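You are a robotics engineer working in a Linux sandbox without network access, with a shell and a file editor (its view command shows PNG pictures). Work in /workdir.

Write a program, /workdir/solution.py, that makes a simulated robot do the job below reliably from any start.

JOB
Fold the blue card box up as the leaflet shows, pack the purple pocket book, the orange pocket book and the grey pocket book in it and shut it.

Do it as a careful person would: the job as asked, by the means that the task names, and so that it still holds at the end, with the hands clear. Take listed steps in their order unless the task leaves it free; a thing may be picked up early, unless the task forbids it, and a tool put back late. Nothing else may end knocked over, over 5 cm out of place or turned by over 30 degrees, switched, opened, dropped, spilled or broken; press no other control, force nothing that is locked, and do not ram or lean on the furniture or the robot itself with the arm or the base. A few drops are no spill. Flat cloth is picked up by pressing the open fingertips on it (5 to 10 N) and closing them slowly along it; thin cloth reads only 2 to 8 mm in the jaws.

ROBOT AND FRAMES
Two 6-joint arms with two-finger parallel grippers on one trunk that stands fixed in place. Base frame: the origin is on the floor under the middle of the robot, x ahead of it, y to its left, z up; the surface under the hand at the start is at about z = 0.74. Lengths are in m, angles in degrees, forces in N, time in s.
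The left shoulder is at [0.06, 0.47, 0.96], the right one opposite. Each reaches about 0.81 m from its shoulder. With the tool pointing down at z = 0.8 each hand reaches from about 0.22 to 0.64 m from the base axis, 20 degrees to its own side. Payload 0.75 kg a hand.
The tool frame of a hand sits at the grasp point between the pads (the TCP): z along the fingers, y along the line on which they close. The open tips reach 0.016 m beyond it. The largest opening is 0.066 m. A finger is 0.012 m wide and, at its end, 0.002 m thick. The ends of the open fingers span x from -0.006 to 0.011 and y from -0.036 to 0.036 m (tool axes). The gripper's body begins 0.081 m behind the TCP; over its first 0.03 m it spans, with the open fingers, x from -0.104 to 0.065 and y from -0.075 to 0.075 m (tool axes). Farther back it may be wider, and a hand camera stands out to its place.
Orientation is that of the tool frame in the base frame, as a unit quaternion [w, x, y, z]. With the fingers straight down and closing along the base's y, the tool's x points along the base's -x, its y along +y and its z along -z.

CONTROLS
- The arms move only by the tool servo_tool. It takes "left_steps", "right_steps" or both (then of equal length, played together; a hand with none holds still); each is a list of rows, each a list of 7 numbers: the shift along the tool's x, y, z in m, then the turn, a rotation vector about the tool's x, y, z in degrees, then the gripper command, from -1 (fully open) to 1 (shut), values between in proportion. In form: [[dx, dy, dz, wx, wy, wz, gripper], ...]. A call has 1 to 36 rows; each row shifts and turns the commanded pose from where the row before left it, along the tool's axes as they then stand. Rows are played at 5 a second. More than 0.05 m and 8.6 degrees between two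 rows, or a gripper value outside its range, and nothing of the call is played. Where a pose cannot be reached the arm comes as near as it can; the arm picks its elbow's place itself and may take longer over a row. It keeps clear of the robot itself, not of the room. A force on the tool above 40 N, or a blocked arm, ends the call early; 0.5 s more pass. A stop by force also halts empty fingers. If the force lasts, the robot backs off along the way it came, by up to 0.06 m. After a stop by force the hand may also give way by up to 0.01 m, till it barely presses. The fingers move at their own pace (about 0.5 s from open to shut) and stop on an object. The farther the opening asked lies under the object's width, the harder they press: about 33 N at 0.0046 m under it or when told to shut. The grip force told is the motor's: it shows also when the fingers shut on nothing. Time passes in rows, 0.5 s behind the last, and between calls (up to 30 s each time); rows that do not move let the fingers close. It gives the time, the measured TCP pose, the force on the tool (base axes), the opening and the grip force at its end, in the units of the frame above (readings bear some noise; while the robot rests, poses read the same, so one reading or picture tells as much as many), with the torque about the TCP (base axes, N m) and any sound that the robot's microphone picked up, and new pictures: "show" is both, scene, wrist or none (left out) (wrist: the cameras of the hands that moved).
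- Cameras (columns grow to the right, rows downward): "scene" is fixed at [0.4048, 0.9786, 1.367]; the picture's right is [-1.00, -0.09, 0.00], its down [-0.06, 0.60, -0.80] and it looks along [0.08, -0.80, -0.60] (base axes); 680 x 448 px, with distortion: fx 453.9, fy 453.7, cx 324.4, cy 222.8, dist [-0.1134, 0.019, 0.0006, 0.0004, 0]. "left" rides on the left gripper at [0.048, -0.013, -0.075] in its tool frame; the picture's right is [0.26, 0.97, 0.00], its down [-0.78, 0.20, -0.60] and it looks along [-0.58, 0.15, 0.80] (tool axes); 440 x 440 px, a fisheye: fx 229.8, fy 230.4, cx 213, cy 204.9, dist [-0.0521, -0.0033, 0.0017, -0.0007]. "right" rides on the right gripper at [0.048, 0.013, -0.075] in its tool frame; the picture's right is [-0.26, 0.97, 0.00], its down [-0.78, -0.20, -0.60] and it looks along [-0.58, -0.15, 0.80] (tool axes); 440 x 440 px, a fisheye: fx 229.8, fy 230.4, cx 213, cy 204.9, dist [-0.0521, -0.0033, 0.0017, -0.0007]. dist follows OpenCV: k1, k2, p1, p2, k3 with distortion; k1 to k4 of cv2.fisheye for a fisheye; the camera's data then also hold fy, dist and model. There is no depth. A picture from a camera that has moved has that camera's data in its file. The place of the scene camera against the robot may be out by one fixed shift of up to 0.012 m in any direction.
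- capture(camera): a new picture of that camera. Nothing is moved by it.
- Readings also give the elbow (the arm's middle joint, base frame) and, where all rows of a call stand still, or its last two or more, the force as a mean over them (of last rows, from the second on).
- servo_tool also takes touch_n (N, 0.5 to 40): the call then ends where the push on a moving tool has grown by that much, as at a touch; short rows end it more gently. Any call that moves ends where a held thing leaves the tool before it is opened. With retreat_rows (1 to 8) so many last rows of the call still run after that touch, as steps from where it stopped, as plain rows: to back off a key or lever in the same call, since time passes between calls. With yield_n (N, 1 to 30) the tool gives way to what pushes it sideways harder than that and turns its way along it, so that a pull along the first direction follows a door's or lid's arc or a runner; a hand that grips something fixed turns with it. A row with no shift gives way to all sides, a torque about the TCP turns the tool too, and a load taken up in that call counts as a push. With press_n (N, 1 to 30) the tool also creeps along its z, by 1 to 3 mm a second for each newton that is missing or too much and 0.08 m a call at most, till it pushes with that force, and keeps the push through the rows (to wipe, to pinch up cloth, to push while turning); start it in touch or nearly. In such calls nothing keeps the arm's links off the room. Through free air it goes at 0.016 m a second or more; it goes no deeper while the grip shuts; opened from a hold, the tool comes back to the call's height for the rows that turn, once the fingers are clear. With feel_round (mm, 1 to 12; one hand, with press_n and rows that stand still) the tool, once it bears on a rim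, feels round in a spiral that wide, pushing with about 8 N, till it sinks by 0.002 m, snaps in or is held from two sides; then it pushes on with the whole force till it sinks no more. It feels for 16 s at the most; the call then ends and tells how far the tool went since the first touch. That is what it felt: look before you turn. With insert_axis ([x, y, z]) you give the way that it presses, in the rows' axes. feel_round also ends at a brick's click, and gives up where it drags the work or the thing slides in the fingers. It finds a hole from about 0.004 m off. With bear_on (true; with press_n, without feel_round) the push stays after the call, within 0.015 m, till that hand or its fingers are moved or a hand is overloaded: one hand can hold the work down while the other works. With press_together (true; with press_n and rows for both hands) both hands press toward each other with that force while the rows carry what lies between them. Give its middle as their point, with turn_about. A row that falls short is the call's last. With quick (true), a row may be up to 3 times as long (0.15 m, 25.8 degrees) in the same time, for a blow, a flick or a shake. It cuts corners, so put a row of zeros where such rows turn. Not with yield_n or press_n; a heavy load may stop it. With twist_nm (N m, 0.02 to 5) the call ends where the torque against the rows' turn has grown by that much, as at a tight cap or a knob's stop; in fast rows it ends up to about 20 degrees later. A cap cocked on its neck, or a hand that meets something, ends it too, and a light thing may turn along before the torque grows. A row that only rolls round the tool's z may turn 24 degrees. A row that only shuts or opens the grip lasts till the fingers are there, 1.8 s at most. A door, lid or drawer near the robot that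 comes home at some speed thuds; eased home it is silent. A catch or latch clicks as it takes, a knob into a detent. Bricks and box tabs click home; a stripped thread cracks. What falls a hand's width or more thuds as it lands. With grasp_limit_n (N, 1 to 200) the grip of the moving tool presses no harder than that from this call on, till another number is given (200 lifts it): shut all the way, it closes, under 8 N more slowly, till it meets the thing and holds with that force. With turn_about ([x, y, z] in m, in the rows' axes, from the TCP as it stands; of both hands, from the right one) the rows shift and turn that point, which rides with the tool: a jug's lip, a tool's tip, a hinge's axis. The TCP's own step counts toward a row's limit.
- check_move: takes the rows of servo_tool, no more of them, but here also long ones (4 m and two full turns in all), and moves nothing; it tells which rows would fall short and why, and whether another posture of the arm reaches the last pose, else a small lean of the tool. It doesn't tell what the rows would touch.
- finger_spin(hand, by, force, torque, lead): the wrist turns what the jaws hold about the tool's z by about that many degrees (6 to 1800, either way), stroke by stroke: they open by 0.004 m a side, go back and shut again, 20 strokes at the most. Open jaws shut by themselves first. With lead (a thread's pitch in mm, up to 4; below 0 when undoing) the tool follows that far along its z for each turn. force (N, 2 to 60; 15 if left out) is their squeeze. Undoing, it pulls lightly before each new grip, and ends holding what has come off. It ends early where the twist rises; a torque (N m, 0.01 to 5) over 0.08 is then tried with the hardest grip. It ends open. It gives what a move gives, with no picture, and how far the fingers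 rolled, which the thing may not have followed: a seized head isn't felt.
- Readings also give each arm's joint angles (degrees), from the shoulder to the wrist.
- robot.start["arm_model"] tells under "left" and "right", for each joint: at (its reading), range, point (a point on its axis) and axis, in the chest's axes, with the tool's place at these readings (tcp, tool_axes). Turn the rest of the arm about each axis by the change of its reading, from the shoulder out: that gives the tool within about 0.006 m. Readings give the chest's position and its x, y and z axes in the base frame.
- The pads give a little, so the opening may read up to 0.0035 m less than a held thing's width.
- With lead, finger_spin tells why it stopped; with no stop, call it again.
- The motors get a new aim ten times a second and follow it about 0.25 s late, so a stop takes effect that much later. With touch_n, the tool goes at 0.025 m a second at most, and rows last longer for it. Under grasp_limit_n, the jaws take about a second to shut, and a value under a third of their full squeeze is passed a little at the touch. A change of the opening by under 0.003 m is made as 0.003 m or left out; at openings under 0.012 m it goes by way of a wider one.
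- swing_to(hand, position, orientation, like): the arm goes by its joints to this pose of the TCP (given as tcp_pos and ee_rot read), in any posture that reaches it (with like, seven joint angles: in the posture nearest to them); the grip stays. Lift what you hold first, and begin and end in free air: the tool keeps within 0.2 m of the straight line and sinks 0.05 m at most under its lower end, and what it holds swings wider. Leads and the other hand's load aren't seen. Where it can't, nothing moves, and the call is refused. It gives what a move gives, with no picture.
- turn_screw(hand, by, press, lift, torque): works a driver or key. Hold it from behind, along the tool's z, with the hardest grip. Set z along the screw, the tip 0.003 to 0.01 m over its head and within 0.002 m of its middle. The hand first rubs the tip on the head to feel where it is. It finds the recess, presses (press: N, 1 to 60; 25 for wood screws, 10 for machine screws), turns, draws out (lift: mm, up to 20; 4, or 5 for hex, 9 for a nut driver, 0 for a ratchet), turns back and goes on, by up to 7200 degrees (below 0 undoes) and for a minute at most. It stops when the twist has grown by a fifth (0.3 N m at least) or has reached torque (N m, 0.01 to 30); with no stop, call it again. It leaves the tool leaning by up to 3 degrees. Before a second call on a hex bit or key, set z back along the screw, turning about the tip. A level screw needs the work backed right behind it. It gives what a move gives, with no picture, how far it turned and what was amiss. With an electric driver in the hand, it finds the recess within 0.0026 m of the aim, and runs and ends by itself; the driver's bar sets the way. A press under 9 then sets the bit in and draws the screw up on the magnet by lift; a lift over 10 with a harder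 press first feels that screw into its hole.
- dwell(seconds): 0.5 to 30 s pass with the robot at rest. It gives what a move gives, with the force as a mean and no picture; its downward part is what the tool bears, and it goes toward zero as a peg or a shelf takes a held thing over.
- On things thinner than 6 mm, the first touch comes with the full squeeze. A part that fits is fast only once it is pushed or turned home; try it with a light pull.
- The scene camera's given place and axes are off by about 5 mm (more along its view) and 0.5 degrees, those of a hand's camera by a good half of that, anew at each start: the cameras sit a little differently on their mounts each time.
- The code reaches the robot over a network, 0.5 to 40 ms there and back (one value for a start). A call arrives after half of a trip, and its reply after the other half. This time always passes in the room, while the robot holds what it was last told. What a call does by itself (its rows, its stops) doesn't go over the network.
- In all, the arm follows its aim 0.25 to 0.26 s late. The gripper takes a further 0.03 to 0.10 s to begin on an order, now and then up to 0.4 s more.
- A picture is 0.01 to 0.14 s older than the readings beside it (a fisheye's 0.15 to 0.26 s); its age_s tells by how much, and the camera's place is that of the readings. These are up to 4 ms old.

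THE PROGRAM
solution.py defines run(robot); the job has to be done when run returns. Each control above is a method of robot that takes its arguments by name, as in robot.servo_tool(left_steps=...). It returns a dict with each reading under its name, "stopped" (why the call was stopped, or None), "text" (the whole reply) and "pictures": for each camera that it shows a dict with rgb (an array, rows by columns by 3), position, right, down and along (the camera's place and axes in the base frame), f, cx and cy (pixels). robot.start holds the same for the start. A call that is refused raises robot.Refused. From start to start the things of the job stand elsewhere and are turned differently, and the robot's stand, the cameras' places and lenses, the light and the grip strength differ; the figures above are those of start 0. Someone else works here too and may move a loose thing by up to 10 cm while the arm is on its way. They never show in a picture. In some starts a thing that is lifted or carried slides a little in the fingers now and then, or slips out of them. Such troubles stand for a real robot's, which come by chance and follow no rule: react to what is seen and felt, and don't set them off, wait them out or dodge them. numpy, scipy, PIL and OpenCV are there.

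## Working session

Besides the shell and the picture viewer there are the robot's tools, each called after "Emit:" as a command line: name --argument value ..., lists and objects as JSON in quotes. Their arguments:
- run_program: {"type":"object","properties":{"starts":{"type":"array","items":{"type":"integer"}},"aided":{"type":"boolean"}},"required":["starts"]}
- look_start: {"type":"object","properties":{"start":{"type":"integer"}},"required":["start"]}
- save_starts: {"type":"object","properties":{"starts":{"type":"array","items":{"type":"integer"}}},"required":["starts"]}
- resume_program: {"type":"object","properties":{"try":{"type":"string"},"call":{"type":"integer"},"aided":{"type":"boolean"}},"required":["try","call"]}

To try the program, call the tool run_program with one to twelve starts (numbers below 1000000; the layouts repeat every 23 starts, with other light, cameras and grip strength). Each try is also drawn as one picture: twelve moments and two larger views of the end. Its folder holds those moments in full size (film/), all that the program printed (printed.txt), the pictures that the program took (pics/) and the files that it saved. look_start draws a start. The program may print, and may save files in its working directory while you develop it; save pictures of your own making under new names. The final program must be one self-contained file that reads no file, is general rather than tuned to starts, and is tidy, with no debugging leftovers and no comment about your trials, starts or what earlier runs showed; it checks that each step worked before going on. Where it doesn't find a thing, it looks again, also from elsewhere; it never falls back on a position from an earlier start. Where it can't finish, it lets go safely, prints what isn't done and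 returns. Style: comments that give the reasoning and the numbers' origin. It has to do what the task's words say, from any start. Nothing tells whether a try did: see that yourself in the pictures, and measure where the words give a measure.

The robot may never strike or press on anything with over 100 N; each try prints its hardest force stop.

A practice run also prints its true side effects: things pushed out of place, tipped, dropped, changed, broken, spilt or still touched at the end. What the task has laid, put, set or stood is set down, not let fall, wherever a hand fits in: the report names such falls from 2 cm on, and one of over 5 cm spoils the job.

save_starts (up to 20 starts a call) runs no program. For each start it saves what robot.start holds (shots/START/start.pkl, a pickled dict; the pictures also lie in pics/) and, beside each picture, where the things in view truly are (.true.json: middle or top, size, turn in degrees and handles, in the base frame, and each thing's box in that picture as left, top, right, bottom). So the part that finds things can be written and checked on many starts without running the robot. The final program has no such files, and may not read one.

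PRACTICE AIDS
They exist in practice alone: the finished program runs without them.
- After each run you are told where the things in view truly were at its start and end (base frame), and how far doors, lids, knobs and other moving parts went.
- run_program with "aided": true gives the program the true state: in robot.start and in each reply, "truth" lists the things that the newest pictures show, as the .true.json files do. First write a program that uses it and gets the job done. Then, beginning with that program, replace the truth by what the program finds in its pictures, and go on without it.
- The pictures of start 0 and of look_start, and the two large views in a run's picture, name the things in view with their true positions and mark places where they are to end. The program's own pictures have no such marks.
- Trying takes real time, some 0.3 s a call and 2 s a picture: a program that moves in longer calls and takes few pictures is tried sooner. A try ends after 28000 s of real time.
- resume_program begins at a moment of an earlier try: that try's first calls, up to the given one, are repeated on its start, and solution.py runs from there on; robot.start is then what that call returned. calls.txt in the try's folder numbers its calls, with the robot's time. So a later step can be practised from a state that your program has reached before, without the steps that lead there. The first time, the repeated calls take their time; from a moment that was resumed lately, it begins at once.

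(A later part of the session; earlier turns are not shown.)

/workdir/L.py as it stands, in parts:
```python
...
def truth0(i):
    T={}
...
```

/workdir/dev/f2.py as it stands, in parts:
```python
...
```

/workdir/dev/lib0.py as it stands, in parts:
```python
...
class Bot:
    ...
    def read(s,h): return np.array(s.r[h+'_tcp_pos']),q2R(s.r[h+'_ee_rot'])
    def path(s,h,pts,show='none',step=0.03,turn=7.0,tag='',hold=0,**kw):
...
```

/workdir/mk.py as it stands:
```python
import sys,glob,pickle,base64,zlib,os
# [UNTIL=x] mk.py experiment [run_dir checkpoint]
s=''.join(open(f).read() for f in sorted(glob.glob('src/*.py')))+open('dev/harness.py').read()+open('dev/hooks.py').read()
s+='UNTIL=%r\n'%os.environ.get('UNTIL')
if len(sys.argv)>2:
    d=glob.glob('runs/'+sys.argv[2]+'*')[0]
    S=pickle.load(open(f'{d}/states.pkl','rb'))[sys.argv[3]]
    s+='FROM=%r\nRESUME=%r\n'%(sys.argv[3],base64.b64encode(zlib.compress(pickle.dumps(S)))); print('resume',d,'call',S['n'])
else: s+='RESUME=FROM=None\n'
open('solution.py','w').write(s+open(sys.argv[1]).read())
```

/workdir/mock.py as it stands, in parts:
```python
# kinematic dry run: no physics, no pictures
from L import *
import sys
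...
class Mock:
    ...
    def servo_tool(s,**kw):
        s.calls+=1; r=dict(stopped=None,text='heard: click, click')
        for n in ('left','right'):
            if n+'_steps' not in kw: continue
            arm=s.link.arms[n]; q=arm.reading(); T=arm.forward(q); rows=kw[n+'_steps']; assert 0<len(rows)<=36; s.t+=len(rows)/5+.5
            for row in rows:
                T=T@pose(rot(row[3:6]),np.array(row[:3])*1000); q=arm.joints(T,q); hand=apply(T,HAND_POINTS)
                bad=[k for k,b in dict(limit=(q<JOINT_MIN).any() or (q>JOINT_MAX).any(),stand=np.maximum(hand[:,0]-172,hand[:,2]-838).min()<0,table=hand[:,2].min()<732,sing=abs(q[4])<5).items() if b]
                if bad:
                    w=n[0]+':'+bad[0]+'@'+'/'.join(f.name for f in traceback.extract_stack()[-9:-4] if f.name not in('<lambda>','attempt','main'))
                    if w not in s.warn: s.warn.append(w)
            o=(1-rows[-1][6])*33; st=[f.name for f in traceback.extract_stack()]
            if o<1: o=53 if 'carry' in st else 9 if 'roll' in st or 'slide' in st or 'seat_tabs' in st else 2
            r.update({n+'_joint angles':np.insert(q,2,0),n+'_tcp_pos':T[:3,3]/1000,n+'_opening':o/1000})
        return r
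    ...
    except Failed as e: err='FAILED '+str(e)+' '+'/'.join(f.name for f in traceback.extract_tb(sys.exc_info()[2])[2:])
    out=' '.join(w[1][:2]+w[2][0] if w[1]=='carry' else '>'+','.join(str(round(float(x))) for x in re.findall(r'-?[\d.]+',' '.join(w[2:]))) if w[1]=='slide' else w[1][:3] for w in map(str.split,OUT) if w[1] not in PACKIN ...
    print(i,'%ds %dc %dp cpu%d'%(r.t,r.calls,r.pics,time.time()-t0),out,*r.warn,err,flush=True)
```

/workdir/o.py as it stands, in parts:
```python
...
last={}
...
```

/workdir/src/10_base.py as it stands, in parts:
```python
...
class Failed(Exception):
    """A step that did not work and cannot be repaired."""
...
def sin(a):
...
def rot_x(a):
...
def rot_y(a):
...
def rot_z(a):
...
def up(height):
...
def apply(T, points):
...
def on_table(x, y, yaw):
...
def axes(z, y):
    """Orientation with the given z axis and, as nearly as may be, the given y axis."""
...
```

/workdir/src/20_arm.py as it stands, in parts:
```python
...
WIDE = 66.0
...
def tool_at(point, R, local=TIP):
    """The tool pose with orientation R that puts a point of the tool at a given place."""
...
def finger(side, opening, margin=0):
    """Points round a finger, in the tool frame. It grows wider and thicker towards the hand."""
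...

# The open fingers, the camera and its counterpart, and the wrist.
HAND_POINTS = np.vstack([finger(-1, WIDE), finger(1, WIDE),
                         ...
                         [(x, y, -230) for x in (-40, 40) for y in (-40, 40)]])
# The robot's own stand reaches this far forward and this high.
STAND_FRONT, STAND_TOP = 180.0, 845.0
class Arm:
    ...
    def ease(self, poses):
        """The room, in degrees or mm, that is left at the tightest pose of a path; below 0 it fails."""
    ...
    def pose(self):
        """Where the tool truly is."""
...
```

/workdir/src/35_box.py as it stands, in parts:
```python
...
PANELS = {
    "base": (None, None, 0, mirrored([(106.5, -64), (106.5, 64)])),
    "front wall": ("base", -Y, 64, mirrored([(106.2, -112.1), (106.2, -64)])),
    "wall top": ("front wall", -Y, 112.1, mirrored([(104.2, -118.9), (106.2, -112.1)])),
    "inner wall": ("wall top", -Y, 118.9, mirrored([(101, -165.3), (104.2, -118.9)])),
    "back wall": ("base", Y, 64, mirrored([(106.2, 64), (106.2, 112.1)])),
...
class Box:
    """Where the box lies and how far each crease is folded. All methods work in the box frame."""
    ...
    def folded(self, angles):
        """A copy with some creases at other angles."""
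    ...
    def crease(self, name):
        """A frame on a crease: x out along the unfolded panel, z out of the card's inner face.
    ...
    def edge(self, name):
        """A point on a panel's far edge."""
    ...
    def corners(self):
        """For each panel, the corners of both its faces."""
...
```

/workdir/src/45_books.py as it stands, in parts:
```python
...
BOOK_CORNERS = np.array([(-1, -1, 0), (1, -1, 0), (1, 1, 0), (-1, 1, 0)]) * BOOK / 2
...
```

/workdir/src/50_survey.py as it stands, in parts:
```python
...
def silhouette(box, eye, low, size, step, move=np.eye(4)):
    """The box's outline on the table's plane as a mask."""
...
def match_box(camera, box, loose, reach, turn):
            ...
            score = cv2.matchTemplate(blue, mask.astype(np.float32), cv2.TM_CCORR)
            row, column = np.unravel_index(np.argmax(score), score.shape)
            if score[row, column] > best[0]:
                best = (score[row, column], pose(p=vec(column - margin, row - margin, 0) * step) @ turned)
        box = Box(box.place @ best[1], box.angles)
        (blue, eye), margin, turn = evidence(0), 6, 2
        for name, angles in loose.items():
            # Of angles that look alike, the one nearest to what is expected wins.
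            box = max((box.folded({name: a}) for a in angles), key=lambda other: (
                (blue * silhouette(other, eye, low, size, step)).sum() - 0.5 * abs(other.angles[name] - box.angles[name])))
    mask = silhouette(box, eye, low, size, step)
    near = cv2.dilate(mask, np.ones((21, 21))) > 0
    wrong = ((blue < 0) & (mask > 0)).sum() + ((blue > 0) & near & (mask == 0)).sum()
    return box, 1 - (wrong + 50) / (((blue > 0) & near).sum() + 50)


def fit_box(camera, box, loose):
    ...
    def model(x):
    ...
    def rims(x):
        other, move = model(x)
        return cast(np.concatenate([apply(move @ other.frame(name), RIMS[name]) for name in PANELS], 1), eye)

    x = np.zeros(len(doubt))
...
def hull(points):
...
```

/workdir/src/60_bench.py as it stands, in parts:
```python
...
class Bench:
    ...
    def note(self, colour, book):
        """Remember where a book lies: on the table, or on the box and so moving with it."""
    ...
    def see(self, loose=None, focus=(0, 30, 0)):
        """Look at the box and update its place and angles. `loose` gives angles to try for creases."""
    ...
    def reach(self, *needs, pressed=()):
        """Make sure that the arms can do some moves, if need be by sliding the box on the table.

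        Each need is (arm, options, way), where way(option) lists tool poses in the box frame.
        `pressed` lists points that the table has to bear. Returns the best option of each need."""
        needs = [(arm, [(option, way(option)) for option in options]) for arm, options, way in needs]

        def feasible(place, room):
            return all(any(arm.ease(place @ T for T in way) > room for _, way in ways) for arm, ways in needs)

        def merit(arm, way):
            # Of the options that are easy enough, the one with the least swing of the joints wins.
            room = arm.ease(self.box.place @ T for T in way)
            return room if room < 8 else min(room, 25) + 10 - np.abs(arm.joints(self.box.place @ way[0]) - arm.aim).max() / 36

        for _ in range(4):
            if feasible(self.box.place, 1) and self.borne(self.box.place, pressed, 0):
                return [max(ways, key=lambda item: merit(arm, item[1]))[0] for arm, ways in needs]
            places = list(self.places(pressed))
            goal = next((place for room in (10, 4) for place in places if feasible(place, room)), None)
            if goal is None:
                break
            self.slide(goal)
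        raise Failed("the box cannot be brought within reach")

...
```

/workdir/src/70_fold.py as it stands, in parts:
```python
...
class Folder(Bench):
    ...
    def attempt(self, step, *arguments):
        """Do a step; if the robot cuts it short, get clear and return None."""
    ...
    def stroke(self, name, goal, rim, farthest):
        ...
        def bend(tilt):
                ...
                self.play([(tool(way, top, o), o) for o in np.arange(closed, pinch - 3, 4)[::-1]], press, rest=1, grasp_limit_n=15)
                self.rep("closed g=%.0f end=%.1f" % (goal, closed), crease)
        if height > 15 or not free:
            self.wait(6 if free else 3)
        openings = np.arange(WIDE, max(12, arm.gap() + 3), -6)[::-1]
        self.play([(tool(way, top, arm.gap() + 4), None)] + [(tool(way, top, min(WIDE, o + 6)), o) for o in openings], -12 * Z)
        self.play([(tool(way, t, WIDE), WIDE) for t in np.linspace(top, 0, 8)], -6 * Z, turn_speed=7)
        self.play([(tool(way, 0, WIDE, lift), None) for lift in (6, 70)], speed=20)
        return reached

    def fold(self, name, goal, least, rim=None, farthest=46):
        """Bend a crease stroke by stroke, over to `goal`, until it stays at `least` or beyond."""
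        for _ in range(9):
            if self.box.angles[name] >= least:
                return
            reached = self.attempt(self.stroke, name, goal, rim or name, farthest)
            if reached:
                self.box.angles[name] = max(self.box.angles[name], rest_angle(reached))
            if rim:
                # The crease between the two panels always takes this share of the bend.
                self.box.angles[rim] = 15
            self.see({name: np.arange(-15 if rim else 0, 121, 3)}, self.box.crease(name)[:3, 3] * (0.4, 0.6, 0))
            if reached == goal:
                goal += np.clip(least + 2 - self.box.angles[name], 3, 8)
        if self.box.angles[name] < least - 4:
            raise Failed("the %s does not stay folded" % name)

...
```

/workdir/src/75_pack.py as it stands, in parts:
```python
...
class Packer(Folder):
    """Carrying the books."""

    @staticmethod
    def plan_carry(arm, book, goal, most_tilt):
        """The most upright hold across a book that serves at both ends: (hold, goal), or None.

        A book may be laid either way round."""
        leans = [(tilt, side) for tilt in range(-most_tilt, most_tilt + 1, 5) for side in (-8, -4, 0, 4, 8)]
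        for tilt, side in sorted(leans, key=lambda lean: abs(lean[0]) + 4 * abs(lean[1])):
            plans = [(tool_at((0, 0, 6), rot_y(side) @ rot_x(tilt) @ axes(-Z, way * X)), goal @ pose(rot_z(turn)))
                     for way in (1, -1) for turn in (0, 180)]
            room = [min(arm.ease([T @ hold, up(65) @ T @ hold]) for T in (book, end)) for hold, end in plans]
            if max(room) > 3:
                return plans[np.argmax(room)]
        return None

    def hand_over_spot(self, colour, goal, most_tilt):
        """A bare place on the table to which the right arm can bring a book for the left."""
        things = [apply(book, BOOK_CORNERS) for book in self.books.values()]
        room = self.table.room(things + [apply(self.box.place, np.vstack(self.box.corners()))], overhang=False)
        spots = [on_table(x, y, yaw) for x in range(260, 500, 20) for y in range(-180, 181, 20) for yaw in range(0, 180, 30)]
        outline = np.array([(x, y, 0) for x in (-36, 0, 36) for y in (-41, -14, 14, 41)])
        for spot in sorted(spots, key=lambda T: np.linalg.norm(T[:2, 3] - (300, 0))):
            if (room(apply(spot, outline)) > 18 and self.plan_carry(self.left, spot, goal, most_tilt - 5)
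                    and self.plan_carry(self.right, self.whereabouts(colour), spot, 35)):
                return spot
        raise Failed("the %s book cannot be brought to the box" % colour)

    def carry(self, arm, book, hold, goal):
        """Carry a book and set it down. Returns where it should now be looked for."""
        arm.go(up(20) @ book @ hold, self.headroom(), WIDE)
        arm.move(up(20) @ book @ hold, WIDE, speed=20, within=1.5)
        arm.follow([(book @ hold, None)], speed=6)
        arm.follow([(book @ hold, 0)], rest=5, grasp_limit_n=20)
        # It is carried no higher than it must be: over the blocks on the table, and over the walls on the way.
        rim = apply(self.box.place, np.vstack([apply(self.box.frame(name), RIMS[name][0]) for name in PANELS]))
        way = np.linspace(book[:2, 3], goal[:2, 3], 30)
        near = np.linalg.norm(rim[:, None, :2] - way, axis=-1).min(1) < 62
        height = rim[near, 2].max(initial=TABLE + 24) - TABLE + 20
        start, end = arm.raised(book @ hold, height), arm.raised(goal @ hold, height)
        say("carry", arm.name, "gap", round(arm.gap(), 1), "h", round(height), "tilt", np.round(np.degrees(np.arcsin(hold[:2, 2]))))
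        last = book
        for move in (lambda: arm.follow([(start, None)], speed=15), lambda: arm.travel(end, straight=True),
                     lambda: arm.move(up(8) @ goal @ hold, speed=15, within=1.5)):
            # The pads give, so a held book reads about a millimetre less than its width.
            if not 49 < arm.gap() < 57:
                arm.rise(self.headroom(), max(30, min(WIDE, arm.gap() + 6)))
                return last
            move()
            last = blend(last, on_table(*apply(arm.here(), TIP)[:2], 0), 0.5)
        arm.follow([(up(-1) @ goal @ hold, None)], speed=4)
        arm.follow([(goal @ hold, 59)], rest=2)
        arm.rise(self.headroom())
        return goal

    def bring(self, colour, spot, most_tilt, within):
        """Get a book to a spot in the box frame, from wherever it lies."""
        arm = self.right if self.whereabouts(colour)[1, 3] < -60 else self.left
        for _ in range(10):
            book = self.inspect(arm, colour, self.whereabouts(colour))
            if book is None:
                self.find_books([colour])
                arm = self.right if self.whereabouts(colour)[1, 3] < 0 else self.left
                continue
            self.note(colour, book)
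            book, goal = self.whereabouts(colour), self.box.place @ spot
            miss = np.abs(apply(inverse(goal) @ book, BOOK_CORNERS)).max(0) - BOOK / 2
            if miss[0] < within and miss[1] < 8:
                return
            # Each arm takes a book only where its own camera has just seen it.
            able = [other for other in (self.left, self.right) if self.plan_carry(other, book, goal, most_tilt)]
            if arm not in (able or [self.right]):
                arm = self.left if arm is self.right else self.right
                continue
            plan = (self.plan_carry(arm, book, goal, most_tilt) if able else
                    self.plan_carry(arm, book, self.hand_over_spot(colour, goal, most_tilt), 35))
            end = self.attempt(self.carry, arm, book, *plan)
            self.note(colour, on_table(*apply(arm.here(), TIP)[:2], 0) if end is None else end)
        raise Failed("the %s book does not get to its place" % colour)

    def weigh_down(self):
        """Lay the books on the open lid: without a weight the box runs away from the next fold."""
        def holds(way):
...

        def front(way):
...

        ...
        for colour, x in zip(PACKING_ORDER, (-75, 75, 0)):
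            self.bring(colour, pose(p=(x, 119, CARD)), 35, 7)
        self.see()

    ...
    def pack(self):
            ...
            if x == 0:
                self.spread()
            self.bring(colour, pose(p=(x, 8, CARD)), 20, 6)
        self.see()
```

```bash
cd /workdir && sed -i "s/^from L import \*/exec(open('L.py').read())/" mock.py && timeout 500 python3 mock.py dev/f2.py 4 5 8
```

```text
4 985s 484c 68p cpu4 SOU SOU SOU SOU SOU SOU SOU SOU SOU SOU SOU SOU SOU SOU SOU SOU SOU SOU SOU SOU SOU SOU SOU SOU SOU SOU SOU SOU SOU SOU fou SOU SOU SOU SOU SOU SOU SOU SOU SOU SOU SOU SOU SOU SOU SOU SOU SOU SOU SOU SOU SOU SOU SOU SOU SOU SOU SOU SOU SOU SOU SOU SOU SOU SOU SOU SOU SOU SOU SOU SOU SOU sid SOU SOU SOU SOU SOU SOU SOU SOU SOU SOU SOU SOU SOU SOU SOU SOU SOU SOU SOU SOU SOU SOU SOU SOU SOU SOU SOU SOU SOU SOU SOU SOU SOU SOU SOU SOU SOU SOU SOU SOU SOU sid SOU SOU SOU SOU SOU SOU SOU SOU SOU SOU SOU SOU SOU SOU SOU SOU SOU SOU SOU SOU SOU SOU SOU SOU SOU SOU SOU SOU SOU SOU SOU SOU SOU SOU SOU SOU SOU SOU SOU SOU ear >400,149,-64 SOU SOU SOU SOU SOU SOU SOU SOU SOU SOU SOU SOU SOU SOU SOU SOU SOU SOU SOU SOU SOU SOU SOU SOU SOU SOU SOU SOU SOU SOU SOU SOU SOU SOU SOU inn SOU SOU SOU SOU SOU SOU SOU SOU SOU SOU SOU SOU SOU SOU SOU SOU SOU SOU SOU SOU SOU SOU SOU SOU SOU SOU fro SOU SOU SOU SOU SOU SOU SOU SOU SOU SOU SOU SOU cal SOU SOU SOU SOU SOU SOU SOU SOU SOU SOU SOU SOU SOU SOU SOU SOU SOU car SOU SOU SOU SOU SOU SOU SOU SOU SOU SOU SOU SOU SOU SOU SOU SOU cal SOU SOU SOU SOU SOU SOU SOU SOU SOU SOU SOU SOU SOU SOU SOU SOU car SOU SOU SOU SOU SOU SOU SOU SOU SOU SOU SOU SOU SOU SOU SOU SOU cal SOU SOU SOU SOU SOU SOU SOU SOU SOU SOU wei SOU SOU SOU SOU SOU SOU SOU SOU SOU SOU SOU SOU SOU SOU SOU SOU SOU SOU rol SOU SOU SOU SOU SOU SOU SOU SOU SOU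 SOU SOU SOU SOU SOU SOU SOU loc SOU SOU SOU SOU SOU SOU cal SOU SOU SOU SOU SOU SOU SOU SOU SOU SOU SOU SOU SOU SOU cal SOU SOU SOU SOU SOU SOU SOU SOU SOU SOU SOU SOU SOU SOU SOU SOU SOU SOU SOU cal SOU SOU SOU SOU SOU SOU SOU SOU SOU SOU pac >350,105,-44 SOU SOU SOU SOU SOU SOU SOU SOU SOU SOU SOU SOU SOU SOU SOU SOU SOU SOU SOU SOU SOU SOU SOU SOU SOU SOU SOU SOU SOU SOU SOU SOU SOU SOU SOU SOU SOU >330,171,-54 SOU SOU SOU SOU SOU SOU SOU SOU SOU SOU SOU SOU SOU SOU SOU SOU SOU SOU SOU SOU SOU SOU SOU SOU SOU SOU SOU SOU SOU SOU SOU SOU SOU SOU SOU SOU SOU win SOU SOU SOU SOU SOU SOU SOU SOU SOU SOU SOU SOU SOU SOU SOU SOU SOU SOU SOU SOU SOU SOU SOU SOU SOU SOU SOU fla l:table@fold/stroke/play 
5 887s 438c 63p cpu3 SOU SOU SOU SOU SOU SOU SOU SOU SOU SOU SOU SOU SOU SOU SOU SOU SOU SOU SOU SOU SOU SOU SOU SOU SOU SOU SOU SOU SOU fou SOU SOU SOU SOU SOU SOU SOU SOU SOU SOU SOU SOU SOU SOU SOU SOU SOU SOU SOU SOU SOU SOU SOU SOU SOU SOU SOU SOU SOU SOU SOU SOU SOU SOU SOU SOU SOU SOU SOU SOU SOU sid SOU SOU SOU SOU SOU SOU SOU SOU SOU SOU SOU SOU SOU SOU SOU SOU SOU SOU SOU SOU SOU SOU SOU SOU SOU SOU SOU SOU SOU SOU SOU SOU SOU SOU SOU SOU SOU SOU SOU SOU SOU sid SOU SOU SOU SOU SOU SOU SOU SOU SOU SOU SOU SOU SOU SOU SOU SOU SOU SOU SOU SOU SOU SOU SOU SOU SOU SOU SOU SOU SOU SOU SOU SOU SOU SOU SOU SOU SOU SOU SOU SOU ear >415,452,-119 SOU SOU SOU SOU SOU SOU SOU SOU SOU SOU SOU SOU SOU SOU SOU SOU SOU SOU SOU SOU SOU SOU SOU SOU SOU SOU SOU SOU SOU SOU SOU SOU SOU SOU SOU inn SOU SOU SOU SOU SOU SOU SOU SOU SOU SOU SOU SOU SOU SOU SOU SOU SOU SOU SOU SOU SOU SOU SOU SOU SOU SOU fro SOU SOU SOU SOU SOU SOU cal SOU SOU SOU SOU SOU SOU SOU SOU SOU SOU SOU SOU SOU SOU cal SOU SOU SOU SOU SOU SOU SOU SOU SOU SOU SOU SOU SOU SOU SOU SOU car SOU SOU SOU SOU SOU SOU SOU SOU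 SOU SOU SOU SOU SOU SOU SOU SOU cal SOU SOU SOU SOU SOU SOU SOU SOU SOU SOU wei SOU SOU SOU SOU SOU SOU SOU SOU SOU SOU SOU SOU SOU SOU SOU SOU SOU SOU rol SOU SOU SOU SOU SOU SOU SOU SOU SOU SOU SOU SOU SOU SOU SOU SOU loc SOU SOU SOU SOU SOU SOU cal SOU SOU SOU SOU SOU SOU SOU SOU SOU SOU SOU SOU SOU SOU cal SOU SOU SOU SOU SOU SOU SOU SOU SOU SOU SOU SOU SOU SOU SOU SOU SOU SOU SOU cal SOU SOU SOU SOU SOU SOU SOU SOU SOU SOU pac SOU SOU SOU SOU SOU SOU SOU SOU SOU SOU SOU SOU SOU SOU SOU SOU SOU SOU SOU SOU SOU SOU SOU SOU SOU SOU SOU SOU SOU SOU SOU SOU SOU SOU SOU SOU SOU SOU SOU SOU SOU SOU SOU SOU SOU SOU SOU SOU SOU SOU SOU SOU SOU SOU win SOU SOU SOU SOU SOU SOU SOU SOU SOU SOU SOU SOU SOU SOU SOU SOU SOU SOU SOU SOU SOU SOU SOU SOU SOU SOU SOU fla l:table@fold/stroke/play 
8 1060s 536c 74p cpu6 SOU SOU SOU SOU SOU SOU SOU SOU SOU SOU SOU SOU SOU SOU SOU SOU SOU SOU SOU SOU SOU SOU SOU SOU SOU SOU SOU SOU SOU SOU fou >466,114,56 SOU SOU SOU SOU SOU SOU SOU SOU SOU SOU SOU SOU SOU SOU SOU SOU SOU SOU SOU SOU SOU SOU SOU SOU SOU SOU SOU SOU SOU SOU SOU SOU SOU SOU SOU SOU SOU SOU SOU SOU SOU SOU SOU SOU SOU SOU SOU SOU SOU SOU sid >439,102,36 SOU SOU SOU SOU SOU SOU SOU SOU SOU SOU SOU SOU SOU SOU SOU SOU SOU SOU SOU SOU SOU SOU SOU SOU SOU SOU SOU SOU SOU SOU SOU SOU SOU SOU SOU SOU SOU SOU SOU SOU SOU SOU SOU SOU SOU SOU SOU SOU SOU sid >346,152,-4 SOU SOU SOU SOU SOU SOU SOU SOU SOU SOU SOU SOU SOU SOU SOU SOU SOU SOU SOU SOU SOU SOU SOU SOU SOU SOU SOU SOU >361,152,-4 SOU SOU SOU SOU SOU SOU SOU SOU SOU SOU SOU SOU SOU SOU SOU SOU SOU SOU >376,152,-4 SOU SOU SOU SOU SOU SOU SOU SOU SOU SOU SOU SOU SOU SOU SOU SOU SOU SOU ear SOU SOU SOU SOU SOU SOU SOU SOU SOU SOU SOU SOU SOU SOU SOU SOU SOU SOU SOU SOU SOU SOU SOU SOU SOU SOU SOU inn SOU SOU SOU SOU SOU SOU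 SOU SOU SOU SOU SOU SOU SOU SOU SOU SOU SOU SOU SOU SOU SOU SOU SOU SOU SOU SOU fro SOU SOU SOU SOU SOU SOU SOU car SOU SOU SOU SOU SOU SOU SOU SOU SOU SOU SOU SOU SOU SOU SOU SOU cal SOU SOU SOU SOU SOU SOU SOU SOU SOU SOU SOU SOU SOU SOU SOU SOU car SOU SOU SOU SOU SOU SOU SOU SOU SOU SOU SOU SOU SOU SOU SOU SOU cal SOU SOU SOU SOU SOU SOU SOU SOU SOU SOU SOU SOU SOU SOU SOU SOU car SOU SOU SOU SOU SOU SOU SOU SOU SOU SOU SOU SOU SOU SOU SOU SOU cal SOU SOU SOU SOU SOU SOU SOU SOU SOU SOU wei >346,92,-4 SOU SOU SOU SOU SOU SOU SOU SOU SOU SOU SOU SOU SOU SOU SOU SOU SOU SOU SOU SOU SOU SOU SOU SOU SOU SOU rol SOU SOU SOU SOU SOU SOU SOU SOU SOU SOU SOU SOU SOU SOU SOU SOU loc SOU SOU SOU SOU SOU SOU cal SOU SOU SOU SOU SOU SOU SOU SOU SOU SOU SOU SOU SOU SOU cal SOU SOU SOU SOU SOU SOU SOU SOU SOU SOU SOU SOU SOU SOU SOU SOU SOU SOU SOU cal SOU SOU SOU SOU SOU SOU SOU SOU SOU SOU pac >376,32,-4 SOU SOU SOU SOU SOU SOU SOU SOU SOU SOU SOU SOU SOU SOU SOU SOU SOU SOU SOU SOU SOU SOU SOU SOU SOU SOU SOU SOU SOU SOU SOU SOU SOU SOU SOU SOU SOU >361,17,-4 SOU SOU SOU SOU SOU SOU SOU SOU SOU SOU SOU SOU SOU SOU SOU SOU SOU SOU SOU SOU SOU SOU SOU SOU SOU SOU SOU SOU SOU SOU SOU SOU SOU SOU SOU SOU SOU SOU win SOU SOU SOU SOU SOU SOU SOU SOU SOU SOU SOU SOU SOU SOU SOU SOU SOU SOU SOU SOU SOU SOU SOU SOU SOU SOU SOU fla l:table@fold/stroke/play 
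```

```bash
cd /workdir && sed -i "s/if w\[1\] not in PACKING_ORDER)/if w[1] not in PACKING_ORDER+('SOUND',))/; s/table=hand\[:,2\].min()<732/table=hand[40:,2].min()<745/" mock.py && timeout 550 python3 mock.py dev/f2.py | cut -c1-260; UNTIL=front python3 mk.py dev/f2.py
```

```text
0 904s 431c 62p cpu3 fou sid sid ear inn fro cal cal cal wei rol loc cal cal cal pac >405,409,-69 win fla 
1 488s 210c 40p cpu15 fou sid sid ear inn fro FAILED the purple book cannot be brought to the box weigh_down/bring/hand_over_spot
2 905s 441c 63p cpu3 fou sid sid ear inn fro cal car cal cal wei rol loc cal cal cal pac >354,246,-72 win fla 
3 921s 444c 63p cpu3 fou sid sid ear inn fro cal cal car cal wei rol loc cal cal cal pac >356,228,-65 win fla 
4 985s 484c 68p cpu4 fou sid sid ear >400,149,-64 inn fro cal car cal car cal wei rol loc cal cal cal pac >350,105,-44 >330,171,-54 win fla 
5 887s 438c 63p cpu3 fou sid sid ear >415,452,-119 inn fro cal cal car cal wei rol loc cal cal cal pac win fla 
6 889s 440c 63p cpu3 fou sid sid ear >403,387,-73 inn fro cal cal car cal wei rol loc cal cal cal pac win fla 
7 968s 483c 68p cpu4 fou sid sid ear >397,202,-132 inn fro car cal car cal cal wei rol loc cal cal cal pac >337,247,-132 win >359,276,-162 fla 
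8 1060s 536c 74p cpu6 fou >466,114,56 sid >439,102,36 sid >346,152,-4 >361,152,-4 >376,152,-4 ear inn fro car cal car cal car cal wei >346,92,-4 rol loc cal cal cal pac >376,32,-4 >361,17,-4 win fla 
9 977s 465c 66p cpu4 fou sid sid ear inn fro cal car cal car cal wei rol loc cal cal cal pac >350,228,-70 win fla 
10 955s 467c 66p cpu4 fou sid sid >501,305,73 ear >487,331,103 inn fro cal car cal cal wei rol loc cal cal cal pac >488,352,93 win >518,352,93 fla 
11 920s 449c 64p cpu3 fou sid sid >368,349,-107 ear >397,386,-137 inn fro cal cal car cal wei rol loc cal cal cal pac win fla 
12 1004s 494c 69p cpu4 fou sid sid ear >374,119,-52 inn fro car cal car cal car cal wei rol loc cal cal cal pac >372,78,-32 >397,40,-2 win fla 
13 898s 442c 63p cpu3 fou sid sid ear inn fro cal cal car cal wei rol loc cal cal cal pac >378,297,-65 win fla 
14 529s 230c 42p cpu21 fou sid sid ear >442,273,93 inn fro cal FAILED the orange book cannot be brought to the box weigh_down/bring/hand_over_spot
15 946s 458c 66p cpu4 fou sid sid ear >407,317,-68 inn fro car cal car cal cal wei rol loc cal cal cal pac win fla l:limit@fold/stroke/approach/move l:limit@fold/stroke/play 
16 893s 440c 63p cpu3 fou sid sid ear inn fro cal cal car cal wei rol loc cal cal cal pac >387,275,-61 win fla 
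17 902s 443c 63p cpu3 fou sid sid ear inn fro cal car cal cal wei rol loc cal cal cal pac win >390,355,-71 fla 
18 914s 444c 64p cpu4 fou sid sid ear inn fro cal cal cal wei rol loc cal cal cal pac >379,326,-115 win >345,286,-85 fla 
19 1042s 512c 71p cpu6 fou sid >390,156,-78 sid >390,186,-78 ear >393,157,-38 inn fro car cal car cal car cal wei rol loc cal cal cal pac >401,92,-28 >426,56,2 win fla 
20 909s 440c 63p cpu3 fou sid sid ear inn fro cal cal car cal wei rol loc cal cal cal pac >355,262,-74 win fla 
21 919s 451c 64p cpu4 fou sid sid >484,350,107 ear inn fro cal cal car cal wei rol loc cal cal cal pac win >496,358,117 fla 
22 995s 466c 66p cpu4 fou sid sid ear inn fro car cal cal car cal wei rol loc cal cal cal pac >322,215,-86 win fla 
```

Emit:
run_program --starts '[2]' --aided true

```text
start 2: the program ran to its end; ended at 483 s after 271 calls; force stops 0; side effects: none; picture: runs/059_start2/film.png
truly, at the start (base frame, m): blue card box middle [0.442, 0.254, 0.741], turned -82.0 degrees; purple pocket book middle [0.52, 0.003, 0.748], turned 72.0 degrees; blue card box inside top [0.443, 0.254, 0.743], turned -82.0 degrees; orange pocket book middle [0.408, -0.166, 0.748], turned 148.0 degrees; grey pocket book middle [0.356, 0.0, 0.748], turned -76.0 degrees; letter i block middle [0.285, -0.087, 0.752], turned -82.0 degrees; blue card box right front ear middle [0.371, 0.112, 0.741], turned to -0.0 degrees (shut 90.0, open 0.0); blue card box right side middle [0.46, 0.125, 0.741], turned to 0.0 degrees (shut 90.0, open 0.0); blue card box wall top middle [0.327, 0.238, 0.741], turned to -0.0 degrees (shut 90.0, open 0.0); blue card box front wall middle [0.354, 0.242, 0.741], turned to -0.0 degrees (shut 90.0, open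 0.0); blue card box inner wall middle [0.301, 0.234, 0.741], turned to -0.0 degrees (shut 90.0, open 0.0); blue card box left front ear middle [0.335, 0.371, 0.741], turned to -0.0 degrees (shut 90.0, open 0.0); letter r block middle [0.523, -0.24, 0.752], turned -90.0 degrees; blue card box right back ear middle [0.547, 0.137, 0.741], turned to 0.0 degrees (shut 90.0, open 0.0); blue card box left side middle [0.424, 0.384, 0.741], turned to 0.0 degrees (shut 90.0, open 0.0); blue card box back wall middle [0.529, 0.266, 0.741], turned to -0.0 degrees (shut 90.0, open 0.0)
truly, at the end (base frame, m): blue card box middle [0.425, 0.3, 0.742], turned -89.0 degrees; purple pocket book middle [0.52, 0.003, 0.748], turned 72.0 degrees; blue card box inside top [0.427, 0.3, 0.743], turned -89.0 degrees; orange pocket book middle [0.408, -0.166, 0.748], turned 148.0 degrees; grey pocket book middle [0.356, 0.0, 0.748], turned -76.0 degrees; blue card box back wall middle [0.513, 0.302, 0.742], turned to 0.0 degrees (shut 90.0, open 0.0); blue card box right side middle [0.427, 0.17, 0.743], turned to 2.8 degrees (shut 90.0, open 0.0); blue card box right back ear middle [0.515, 0.171, 0.743], turned to 0.1 degrees (shut 90.0, open 0.0); blue card box front wall middle [0.337, 0.299, 0.742], turned to 0.0 degrees (shut 90.0, open 0.0); blue card box left side middle [0.424, 0.407, 0.766], turned to 89.7 degrees (shut 90.0, open 0.0); blue card box right front ear middle [0.337, 0.169, 0.743], turned to 0.1 degrees (shut 90.0, open 0.0); blue card box wall top middle [0.309, 0.299, 0.742], turned to -0.0 degrees (shut 90.0, open 0.0); blue card box left back ear middle [0.508, 0.421, 0.765], turned to -27.7 degrees (shut 90.0, open 0.0); blue card box lid middle [0.596,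 0.303, 0.742], turned to -0.0 degrees (shut 90.0, open 0.0); blue card box right lid wing middle [0.601, 0.183, 0.742], turned to 0.1 degrees (shut 90.0, open 0.0); blue card box inner wall middle [0.283, 0.298, 0.742], turned to -0.0 degrees (shut 90.0, open 0.0)
truly, parts that move: blue card box right front ear turns from 90 (shut) to 0 (open) degrees: -0 at the start, -0 to 0.1 on the way, 0.1 at the end; blue card box right side turns from 90 (shut) to 0 (open) degrees: 0 at the start, 0 to 4.2 on the way, 2.8 at the end; blue card box wall top turns from 90 (shut) to 0 (open) degrees: -0 at the start, -0 to -0 on the way, -0 at the end; blue card box front wall turns from 90 (shut) to 0 (open) degrees: -0 at the start, -0 to 0.1 on the way, 0 at the end; blue card box inner wall turns from 90 (shut) to 0 (open) degrees: -0 at the start, -0 to -0 on the way, -0 at the end; blue card box left front ear turns from 90 (shut) to 0 (open) degrees: -0 at the start, -55.9 to -0 on the way, -27.8 at the end; blue card box right back ear turns from 90 (shut) to 0 (open) degrees: 0 at the start, 0 to 0.1 on the way, 0.1 at the end; blue card box left side turns from 90 (shut) to 0 (open) degrees: 0 at the start, 0 to 153.9 on the way, 89.7 at the end
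EXC
```

```bash
cd /workdir && python3 o.py | cut -c1-190
```

```text
#19 left 8 15 1.1 [.01 -0.36 0.42 2.53 -0.74 1.6] [48.32 -12.65 -76.05]
#37 right 8 1 1.1 [.02 0.17 -0.62 -2.2 -1.18 1.46] [51.53 11.92 -74.25]
#37 turns [1.1 1.07] 0.6048251461487271
#54 purple [(0.83, 523, 6), (0.79, 526, 5), (0.44, 523, 6), (0.17, 361, -1)]
#54 orange [(0.77, 412, -165), (0.73, 413, -167), (0.7, 413, -163), (0.67, 410, -161)]
#54 grey [(0.87, 361, -1), (0.79, 359, 0), (0.36, 359, 3), (0.21, 363, 1)]
#54 checkpoint found
#63 left side top 45 d=13 o=57.4/61.0 O=54.7 [-9.6 -0.8 2.4] [27 -0.5 38.8] open 51.6 6.9 F [9 7 23] LS=56 |[.442 .254] -82 
#71 see 1.00 250 err [.1 2.4] 0.3 LS=29 |[.441 .252] -82 
#81 left side top 45 d=18 o=58.6/60.3 O=43.4 [-16.9 0.2 2.6] [4.3 0.2 23.3] open 29.6 0.0 F [6 5 15] LS=110 |[.441 .254] -82 
#82 closed g=144 end=12.5 [-15.4 0.6 2.5] [-7.8 0.6 10.1] open 10.8 1.6 F [11 8 23] LS=136 LFE=-3 LBE=-3 |[.441 .253] -82 
#90 see 0.99 193 err [-0.3 2.1] 0.3 ls+3 LS=80 LFE=-1 LBE=-1 |[.442 .249] -83 
#98 left side top 35 d=46 o=49.2/52.0 O=36.2 [-44.4 -0.6 2] [-5.8 -0.6 28.4] open 46.8 0.1 F [9 8 22] LS=112 |[.442 .25] -83 
#99 closed g=160 end=18.4 [-44.1 -3.1 3] [-26.9 -2.9 15.3] open 21.2 9.3 F [11 8 24] LS=148 LFE=-27 LBE=-27 |[.444 .246] -83 
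#107 see 0.98 163 err [-0.3 2.3] 0.3 ls+3 lfe+28 lbe+28 LS=90 LFE=-28 LBE=-28 |[.444 .244] -83 
#107 checkpoint side1
#118 right side top 45 d=13 o=58.2/61.0 O=54.7 [16.4 -1.2 32.3] [-14.3 -1.1 2.6] open 42.8 0.0 F [6 4 16] RS=3 |[.443 .248] -83 
#125 see 0.98 168 err [-0.2 2.2] 0.3 ls+2 rs+32 lbe+28 |[.443 .248] -83 
#132 right side top 45 d=21 o=52.8/60.1 O=35.4 [-1.6 -2.6 22.5] [-22.3 -2.6 2.5] open 28.8 0.1 F [7 4 18] |[.441 .253] -84 
#133 closed g=147 end=12.5 [-15 -3.9 9.2] [-22.1 -3.9 2.2] open 10.0 0.1 F [5 2 20] |[.44 .252] -84 
#141 see 0.95 75 err [15.4 3.3] 4.1 ls+7 rs+66 lbe+28 |[.441 .253] -84 
#152 right side top 35 d=42 o=47.8/59.6 O=33.2 [-7.7 -2.1 27] [-44.1 -1.6 2.1] open 44.2 0.0 F [8 7 15] |[.439 .256] -84 
#153 closed g=160 end=16.8 [-31.2 -2.8 9.9] [-42.9 -2.8 1.8] open 14.2 0.1 F [6 4 18] |[.438 .255] -84 
#161 see 0.95 159 err [.9 1.1] 0.3 ls+7 rs+31 lbe+28 |[.44 .256] -84 
#172 right side top 45 d=20 o=50.4/60.2 O=38.1 [0 -3.2 21.9] [-20.2 -3.2 2.4] open 28.0 0.0 F [8 5 14] |[.437 .262] -85 
#173 closed g=146 end=12.5 [-12.5 -4.1 10.1] [-20.3 -4.1 2.4] open 11.0 0.1 F [7 3 19] |[.436 .263] -85 
#181 see 0.95 85 err [10.5 1.1] 2.9 ls+14 rs+59 lbe+28 |[.437 .264] -85 
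#189 right side top 35 d=37 o=52.6/59.7 O=28.9 [-3.6 -3.6 26.3] [-38.9 -2.9 2.1] open 42.8 0.0 F [8 4 14] |[.434 .271] -86 
#190 closed g=158 end=15.9 [-23.5 -4 12] [-38 -4 2] open 17.6 0.1 F [5 3 21] |[.433 .27] -86 
#198 see 0.95 163 err [.6 1.9] 0.3 ls+14 rs+30 lbe+28 |[.435 .272] -86 
#206 right side top 45 d=20 o=63.0/60.2 O=39.3 [-0.5 -2.3 23] [-21.6 -2.2 2.5] open 29.4 0.2 F [6 3 17] RS=4 |[.433 .278] -87 
#207 closed g=146 end=12.5 [-10.6 -2.9 12.1] [-20.6 -2.9 2.3] open 14.0 0.2 F [6 3 21] |[.433 .278] -87 
#215 see 0.95 139 err [.5 2] 0.5 ls+14 rs+33 lbe+28 |[.432 .279] -87 
#225 right side top 45 d=22 o=49.6/60.1 O=32.6 [.5 -2.7 22.1] [-19.6 -2.6 2.5] open 28.0 0.1 F [7 5 18] RS=3 |[.43 .285] -88 
#226 closed g=148 end=12.5 [-12.2 -3.8 9.8] [-19.5 -3.8 2.5] open 10.4 0.0 F [8 4 17] |[.43 .285] -88 
#234 see 0.95 110 err [6 2.4] 1.7 ls+22 rs+50 lbe+28 |[.429 .287] -88 
#245 right side top 35 d=31 o=51.4/59.8 O=23.8 [1.6 -3 23.4] [-29.4 -2.3 2.1] open 37.6 0.0 F [8 5 18] |[.428 .292] -89 
#246 closed g=151 end=16.1 [-17.6 -3.5 9.4] [-28.4 -3.4 1.9] open 13.2 0.0 F [5 4 22] |[.428 .291] -89 
#254 see 0.95 168 err [.7 1.8] 0.4 ls+31 rs+33 lbe+28 |[.428 .295] -89 
#262 right side top 45 d=21 o=51.2/60.1 O=34.0 [-0 -2 21.8] [-19.8 -1.8 2.6] open 27.6 0.1 F [7 5 16] |[.426 .299] -89 
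#263 closed g=147 end=12.5 [-11 -3.1 12.1] [-20.9 -3.3 2.2] open 14.0 0.0 F [6 2 22] |[.425 .299] -89 
#271 see 0.96 169 err [.3 1.9] 0.3 ls+32 rs+34 lbe+28 |[.425 .3] -89 
#271 Traceback (most recent call last):
 File "solution.py", line 1550, in run
 try: main(robot)
 ~~~~^^^^^^^
 File "solution.py", line 1614, in main
 f(); J.mark(name)
 ~^^
 File "solution.py", line 1601, in <lambda>
 yield 'sides',lambda:J.fold('right side',160,87)
 ~~~~~~^^^^^^^^^^^^^^^^^^^^^
 File "solution.py", line 1287, in fold
 raise Failed("the %s does not stay folded" % name)
<run_path>.Failed: the right side does not stay folded
```

```bash
cd /workdir && python3 o.py '036*' | cut -c1-150 | sed -n '3,42p'
```

```text
#116 RS=88 RFE=-20 RBE=-20 |[.406 .211] -79 
#116 checkpoint sides
#123 grip [119.9 -92.7 31.1] [118.2 -93.3 31.1] open 1.8 32.7 F [0 0 2] LFE=-18 |[.406 .211] -79 
#125 turned [87.6 -30.6 33.5] [89.1 -29.5 33.4] open 1.9 33.3 F [-5 -4 5] RS=90 RFE=144 BW=1 |[.406 .208 .743] -78 tilt 1
#129 RS=88 RFE=84 |[.406 .208] -79 
#138 grip [116.8 91.3 27.7] [118.5 90.7 27.6] open 1.8 32.7 F [-7 -6 2] |[.406 .208] -79 
#140 turned [87.2 34.8 31.8] [85.5 36.1 31.9] open 2.2 33.0 F [-8 -5 5] RS=90 RBE=142 FW=2 BW=-1 |[.404 .206 .744] -78 tilt 2
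#144 RS=86 RBE=83 FW=1 |[.401 .208] -77 
#151 grip [-117.4 92.6 30] [-119.2 92.1 29.9] open 1.8 33.2 F [-1 -0 2] |[.401 .207] -77 
#153 turned [-84.9 30.9 33.6] [-82.9 32.4 33.8] open 2.5 32.9 F [5 4 1] LS=93 LBE=139 FW=3 |[.392 .209 .744] -81 tilt 3
#157 LS=88 LBE=81 FW=1 |[.394 .21] -81 
#163 grip [-118.7 -92.4 31.9] [-117 -93 32] open 1.8 32.7 F [-0 1 3] |[.394 .21] -81 
#165 turned [-82.3 -31.6 33.3] [-84 -30.3 33.2] open 2.2 33.5 F [-2 -4 5] LS=91 LFE=141 BW=1 |[.399 .21] -80 tilt 1
#169 LS=88 LFE=82 |[.397 .21] -79 
#169 checkpoint ears
#176 dragged [3.6 -37 2.8] [4.1 29 2.9] open 66.0 0.3 F [-5 -9 14] |[.422 .206] -79 
#177 drag [426.95 210.08] -79.04545556391125 |[.423 .206] -79 
#187 top d=1.5 O=45.7 [25.5 -0.3 27.1] [-0.7 -0.5 1.5] open 36.7 0.1 F [9 -5 17] |[.423 .206] -79 
#190 IW=1 |[.424 .206] -79 
#197 top d=1.5 O=45.6 [29.1 1.2 33.6] [-2.2 0.9 2.7] open 43.9 10.1 F [11 -8 25] WT=5 IW=44 |[.426 .205] -79 
#201 IW=21 |[.426 .206] -79 
#208 top d=1.5 O=42.1 [24.6 1.3 30.4] [-3.5 1.6 2.8] open 39.4 9.7 F [9 -9 25] WT=2 IW=65 |[.429 .206] -78 
#212 IW=34 |[.427 .209] -78 
#219 top d=1.5 O=36.9 [22 0.7 26.4] [-1.7 1 3.1] open 33.3 10.3 F [11 -8 24] WT=1 IW=81 |[.427 .209] -78 
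#223 IW=48 |[.425 .209] -78 
#230 top d=1.5 O=29.8 [19.8 1.3 18.4] [-4.4 1.3 1.9] open 29.3 0.1 F [8 -6 22] IW=80 |[.428 .209] -77 
#231 closed g=121 end=12.5 [4.4 1.3 8.3] [-4.3 1.3 2.3] open 10.6 0.0 F [8 -7 24] WT=7 IW=102 |[.427 .209] -77 
#235 IW=58 |[.426 .209] -77 
#242 top d=1.5 O=23.0 [18.4 1.6 18] [-4.8 1.7 2.2] open 28.1 0.1 F [7 -5 20] WT=1 IW=83 |[.429 .209] -78 
#243 closed g=121 end=12.5 [4.7 1.7 8.3] [-4.1 1.7 2.3] open 10.6 0.1 F [7 -5 22] WT=6 IW=103 |[.428 .209] -78 
#247 IW=60 |[.426 .211] -78 
#254 top d=1.5 O=21.6 [20.2 1.1 18.7] [-4.2 1.1 2.1] open 29.5 0.1 F [9 -5 22] IW=80 |[.429 .21] -77 
#255 closed g=121 end=12.5 [4.6 1.1 8.3] [-4.2 1 2.3] open 10.6 0.1 F [7 -6 23] IW=104 |[.428 .21] -77 
#259 IW=60 |[.426 .211] -77 
#259 checkpoint inner
```

```bash
cd /workdir && cat > ed.py <<'EOF'
import glob
def sub(p,a,b):
    p=glob.glob('/workdir/src/%s*'%p)[0] if isinstance(p,int) else p
    s=open(p).read(); assert a in s,(p,a); open(p,'w').write(s.replace(a,b))
def cut(p,a,b,new):
    p=glob.glob('/workdir/src/%s*'%p)[0] if isinstance(p,int) else p
    s=open(p).read(); i=s.index(a); j=s.index(b,i+1) if b else len(s); open(p,'w').write(s[:i]+new+s[j:])
EOF
python3 - <<'EOF'
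from ed import *
sub(50,'''    other, move = model(x)
    return Box(box.place @ move, other.angles), int''','''    other, move = model(x)
    angles = {**box.angles, **{name: other.angles[name] for name in loose}}
    return Box(box.place @ move, angles), int''')
sub(50,'''            box = max((box.folded({name: a}) for a in angles), key=lambda other: (
                (blue * silhouette(other, eye, low, size, step)).sum() - 0.5 * abs(other.angles[name] - box.angles[name])))''','''            cost = cv2.contourArea(hull(PANELS[name][3])) / 2500
            box = max((box.folded({name: a}) for a in angles), key=lambda other: (
                (blue * silhouette(other, eye, low, size, step)).sum() - cost * abs(other.angles[name] - box.angles[name])))''')
sub(70,'''        return reached

''','''        # Card that was flat still resists at the top, unless the finger has slipped off its edge.
        return 0 if flat and free else reached

''')
cut(70,'''            if rim:
''','''            if reached == goal:''','''            loose = {name: np.arange(-15 if rim else 0, 121, 3)}
            if rim and reached:
                # The crease between the two panels always takes this share of the bend.
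                self.box.angles[rim] = 15
            if name.endswith("side") and self.box.angles[name] > 60:
                # Bent right over, a side presses its ears on the walls, which bends them back.
                loose.update({ear: np.arange(-45, 10, 3) for ear in PANELS if PANELS[ear][0] == name})
            # A low panel's angle shows best from straight above, a steep one's from over the box's middle.
            self.see(loose, apply(self.box.crease(name), X * (20 if self.box.angles[name] < 45 else -75)))
''')
sub(60,'feasible(self.box.place, 1)','feasible(self.box.place, 2.5)')
EOF
python3 - <<'EOF'
import sys; sys.path.insert(0,'/workdir')
from L import *
for i in (1,14):
    T=truth0(i); print({k[:6]:(v['centre'][:2],v['yaw']) for k,v in T.items() if 'book' in k or 'block' in k or k=='box'})
EOF
```

```text
{'box': ([0.404, 0.332], -99.0), 'purple': ([0.639, 0.091], -102.0), 'orange': ([0.553, -0.004], 118.0), 'grey p': ([0.328, -0.136], 23.0), 'letter': ([0.315, -0.02], -81.0)}
{'box': ([0.425, 0.301], 73.0), 'purple': ([0.338, 0.038], 99.0), 'orange': ([0.564, -0.091], -144.0), 'grey p': ([0.414, -0.266], 4.0), 'letter': ([0.303, -0.101], -78.0)}
```

```bash
cd /workdir && python3 - <<'EOF'
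from ed import *
cut(75,'''    @staticmethod''','''    def carry''','''    @staticmethod
    def plan_carry(arm, book, goal, upright):
        """The least tilted hold across a book that serves at both ends: (hold, goal), or None.

        A book may be laid either way round. Only an `upright` hand fits between the box's walls."""
        tilts, sides = (range(-20, 21, 5), (-4, 0, 4)) if upright else (range(-45, 46, 5), range(-12, 13, 3))
        for tilt, side in sorted(((t, s) for t in tilts for s in sides), key=lambda lean: abs(lean[0]) + 4 * abs(lean[1])):
            holds = [tool_at((0, 0, max(6, 1.5 + 33 * sin(abs(side)))), rot_y(side) @ rot_x(tilt) @ axes(-Z, way * X)) for way in (1, -1)]
            plans = [(hold, goal @ pose(rot_z(turn))) for hold in holds for turn in (0, 180) if apply(hold, BODY)[:, 2].min() > 20]
            room = [min(arm.ease([T @ hold, up(65 if upright else 35) @ T @ hold]) for T in (book, end)) for hold, end in plans]
            if max(room, default=0) > 3:
                return plans[np.argmax(room)]
        return None

    def plan_route(self, book, goal):
        """The arm, hold and end of a book's next move: to its goal, or else to a handier place on the table."""
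        arms = (self.left, self.right)
        for arm in arms:
            plan = self.plan_carry(arm, book, goal, True)
            if plan:
                return (arm, *plan)
        things = [apply(other, BOOK_CORNERS) for other in self.books.values() if other is not book]
        room = self.table.room(things + [apply(self.box.place, np.vstack(self.box.corners()))], overhang=False)
        spots = [on_table(x, y, yaw) for x in range(260, 540, 20) for y in range(-140, 241, 20) for yaw in range(0, 180, 30)]
        outline = np.array([(x, y, 0) for x in (-36, 0, 36) for y in (-41, -14, 14, 41)])
        arms = [arm for arm in arms if self.plan_carry(arm, book, book, False)]
        for spot in sorted(spots, key=lambda T: np.linalg.norm(T[:2, 3] - (380, 40))):
            if arms and room(apply(spot, outline)) > 18 and self.plan_carry(self.left, pose(p=-12 * Y) @ spot, goal, True):
                for arm in arms:
                    plan = self.plan_carry(arm, book, spot, False)
                    if plan:
                        return (arm, *plan)
        raise Failed("a book lies out of reach")

''')
cut(75,'''            # Each arm takes a book only''','''            self.note(colour, on_table''','''            seen_by, (arm, hold, end) = arm, self.plan_route(book, goal)
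            # An arm takes a book only where its own camera has just seen it.
            if arm is not seen_by:
                continue
            end = self.attempt(self.carry, arm, book, hold, end)
''')
sub(75,'def bring(self, colour, spot, most_tilt, within)','def bring(self, colour, spot, within)')
sub(75,', 35, 7)',', 7)'); sub(75,', 20, 6)',', 6)')
cut(20,'# The open fingers, the camera','# The robot\'s own stand','''# The gripper's body with its camera, and the wrist.
BODY = np.array([(x, y, z) for x in (-104, 65) for y in (-30, 30) for z in (-70, -111)]
                + [(x, y, -230) for x in (-40, 40) for y in (-40, 40)])
HAND_POINTS = np.vstack([finger(-1, WIDE), finger(1, WIDE), BODY])
''')
EOF
timeout 550 python3 mock.py dev/f2.py | cut -c1-260 | sed 's/fou sid sid ear//; s/rol loc cal cal cal pac//;s/ cpu/ c/'| awk '{$2="";$3="";$4="";print}'; UNTIL=front python3 mk.py dev/f2.py 059 side1
```

```text
0    c1 fou FAILED the left side does not stay folded <lambda>/fold
1    c1 fou FAILED the left side does not stay folded <lambda>/fold
2    c1 fou FAILED the left side does not stay folded <lambda>/fold
3    c1 fou FAILED the left side does not stay folded <lambda>/fold
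4    c1 fou FAILED the left side does not stay folded <lambda>/fold
5    c1 fou FAILED the left side does not stay folded <lambda>/fold
6    c1 fou FAILED the left side does not stay folded <lambda>/fold
7    c1 fou FAILED the left side does not stay folded <lambda>/fold
8    c1 fou >466,114,56 FAILED the left side does not stay folded <lambda>/fold
9    c1 fou FAILED the left side does not stay folded <lambda>/fold
10    c1 fou FAILED the left side does not stay folded <lambda>/fold
11    c1 fou FAILED the left side does not stay folded <lambda>/fold
12    c1 fou FAILED the left side does not stay folded <lambda>/fold
13    c1 fou FAILED the left side does not stay folded <lambda>/fold
14    c1 fou FAILED the left side does not stay folded <lambda>/fold
15    c1 fou FAILED the left side does not stay folded <lambda>/fold
16    c1 fou FAILED the left side does not stay folded <lambda>/fold
17    c1 fou FAILED the left side does not stay folded <lambda>/fold
18    c1 fou FAILED the left side does not stay folded <lambda>/fold
19    c1 fou FAILED the left side does not stay folded <lambda>/fold
20    c1 fou FAILED the left side does not stay folded <lambda>/fold
21    c1 fou FAILED the left side does not stay folded <lambda>/fold
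22    c1 fou FAILED the left side does not stay folded <lambda>/fold
resume runs/059_start2 call 107
```

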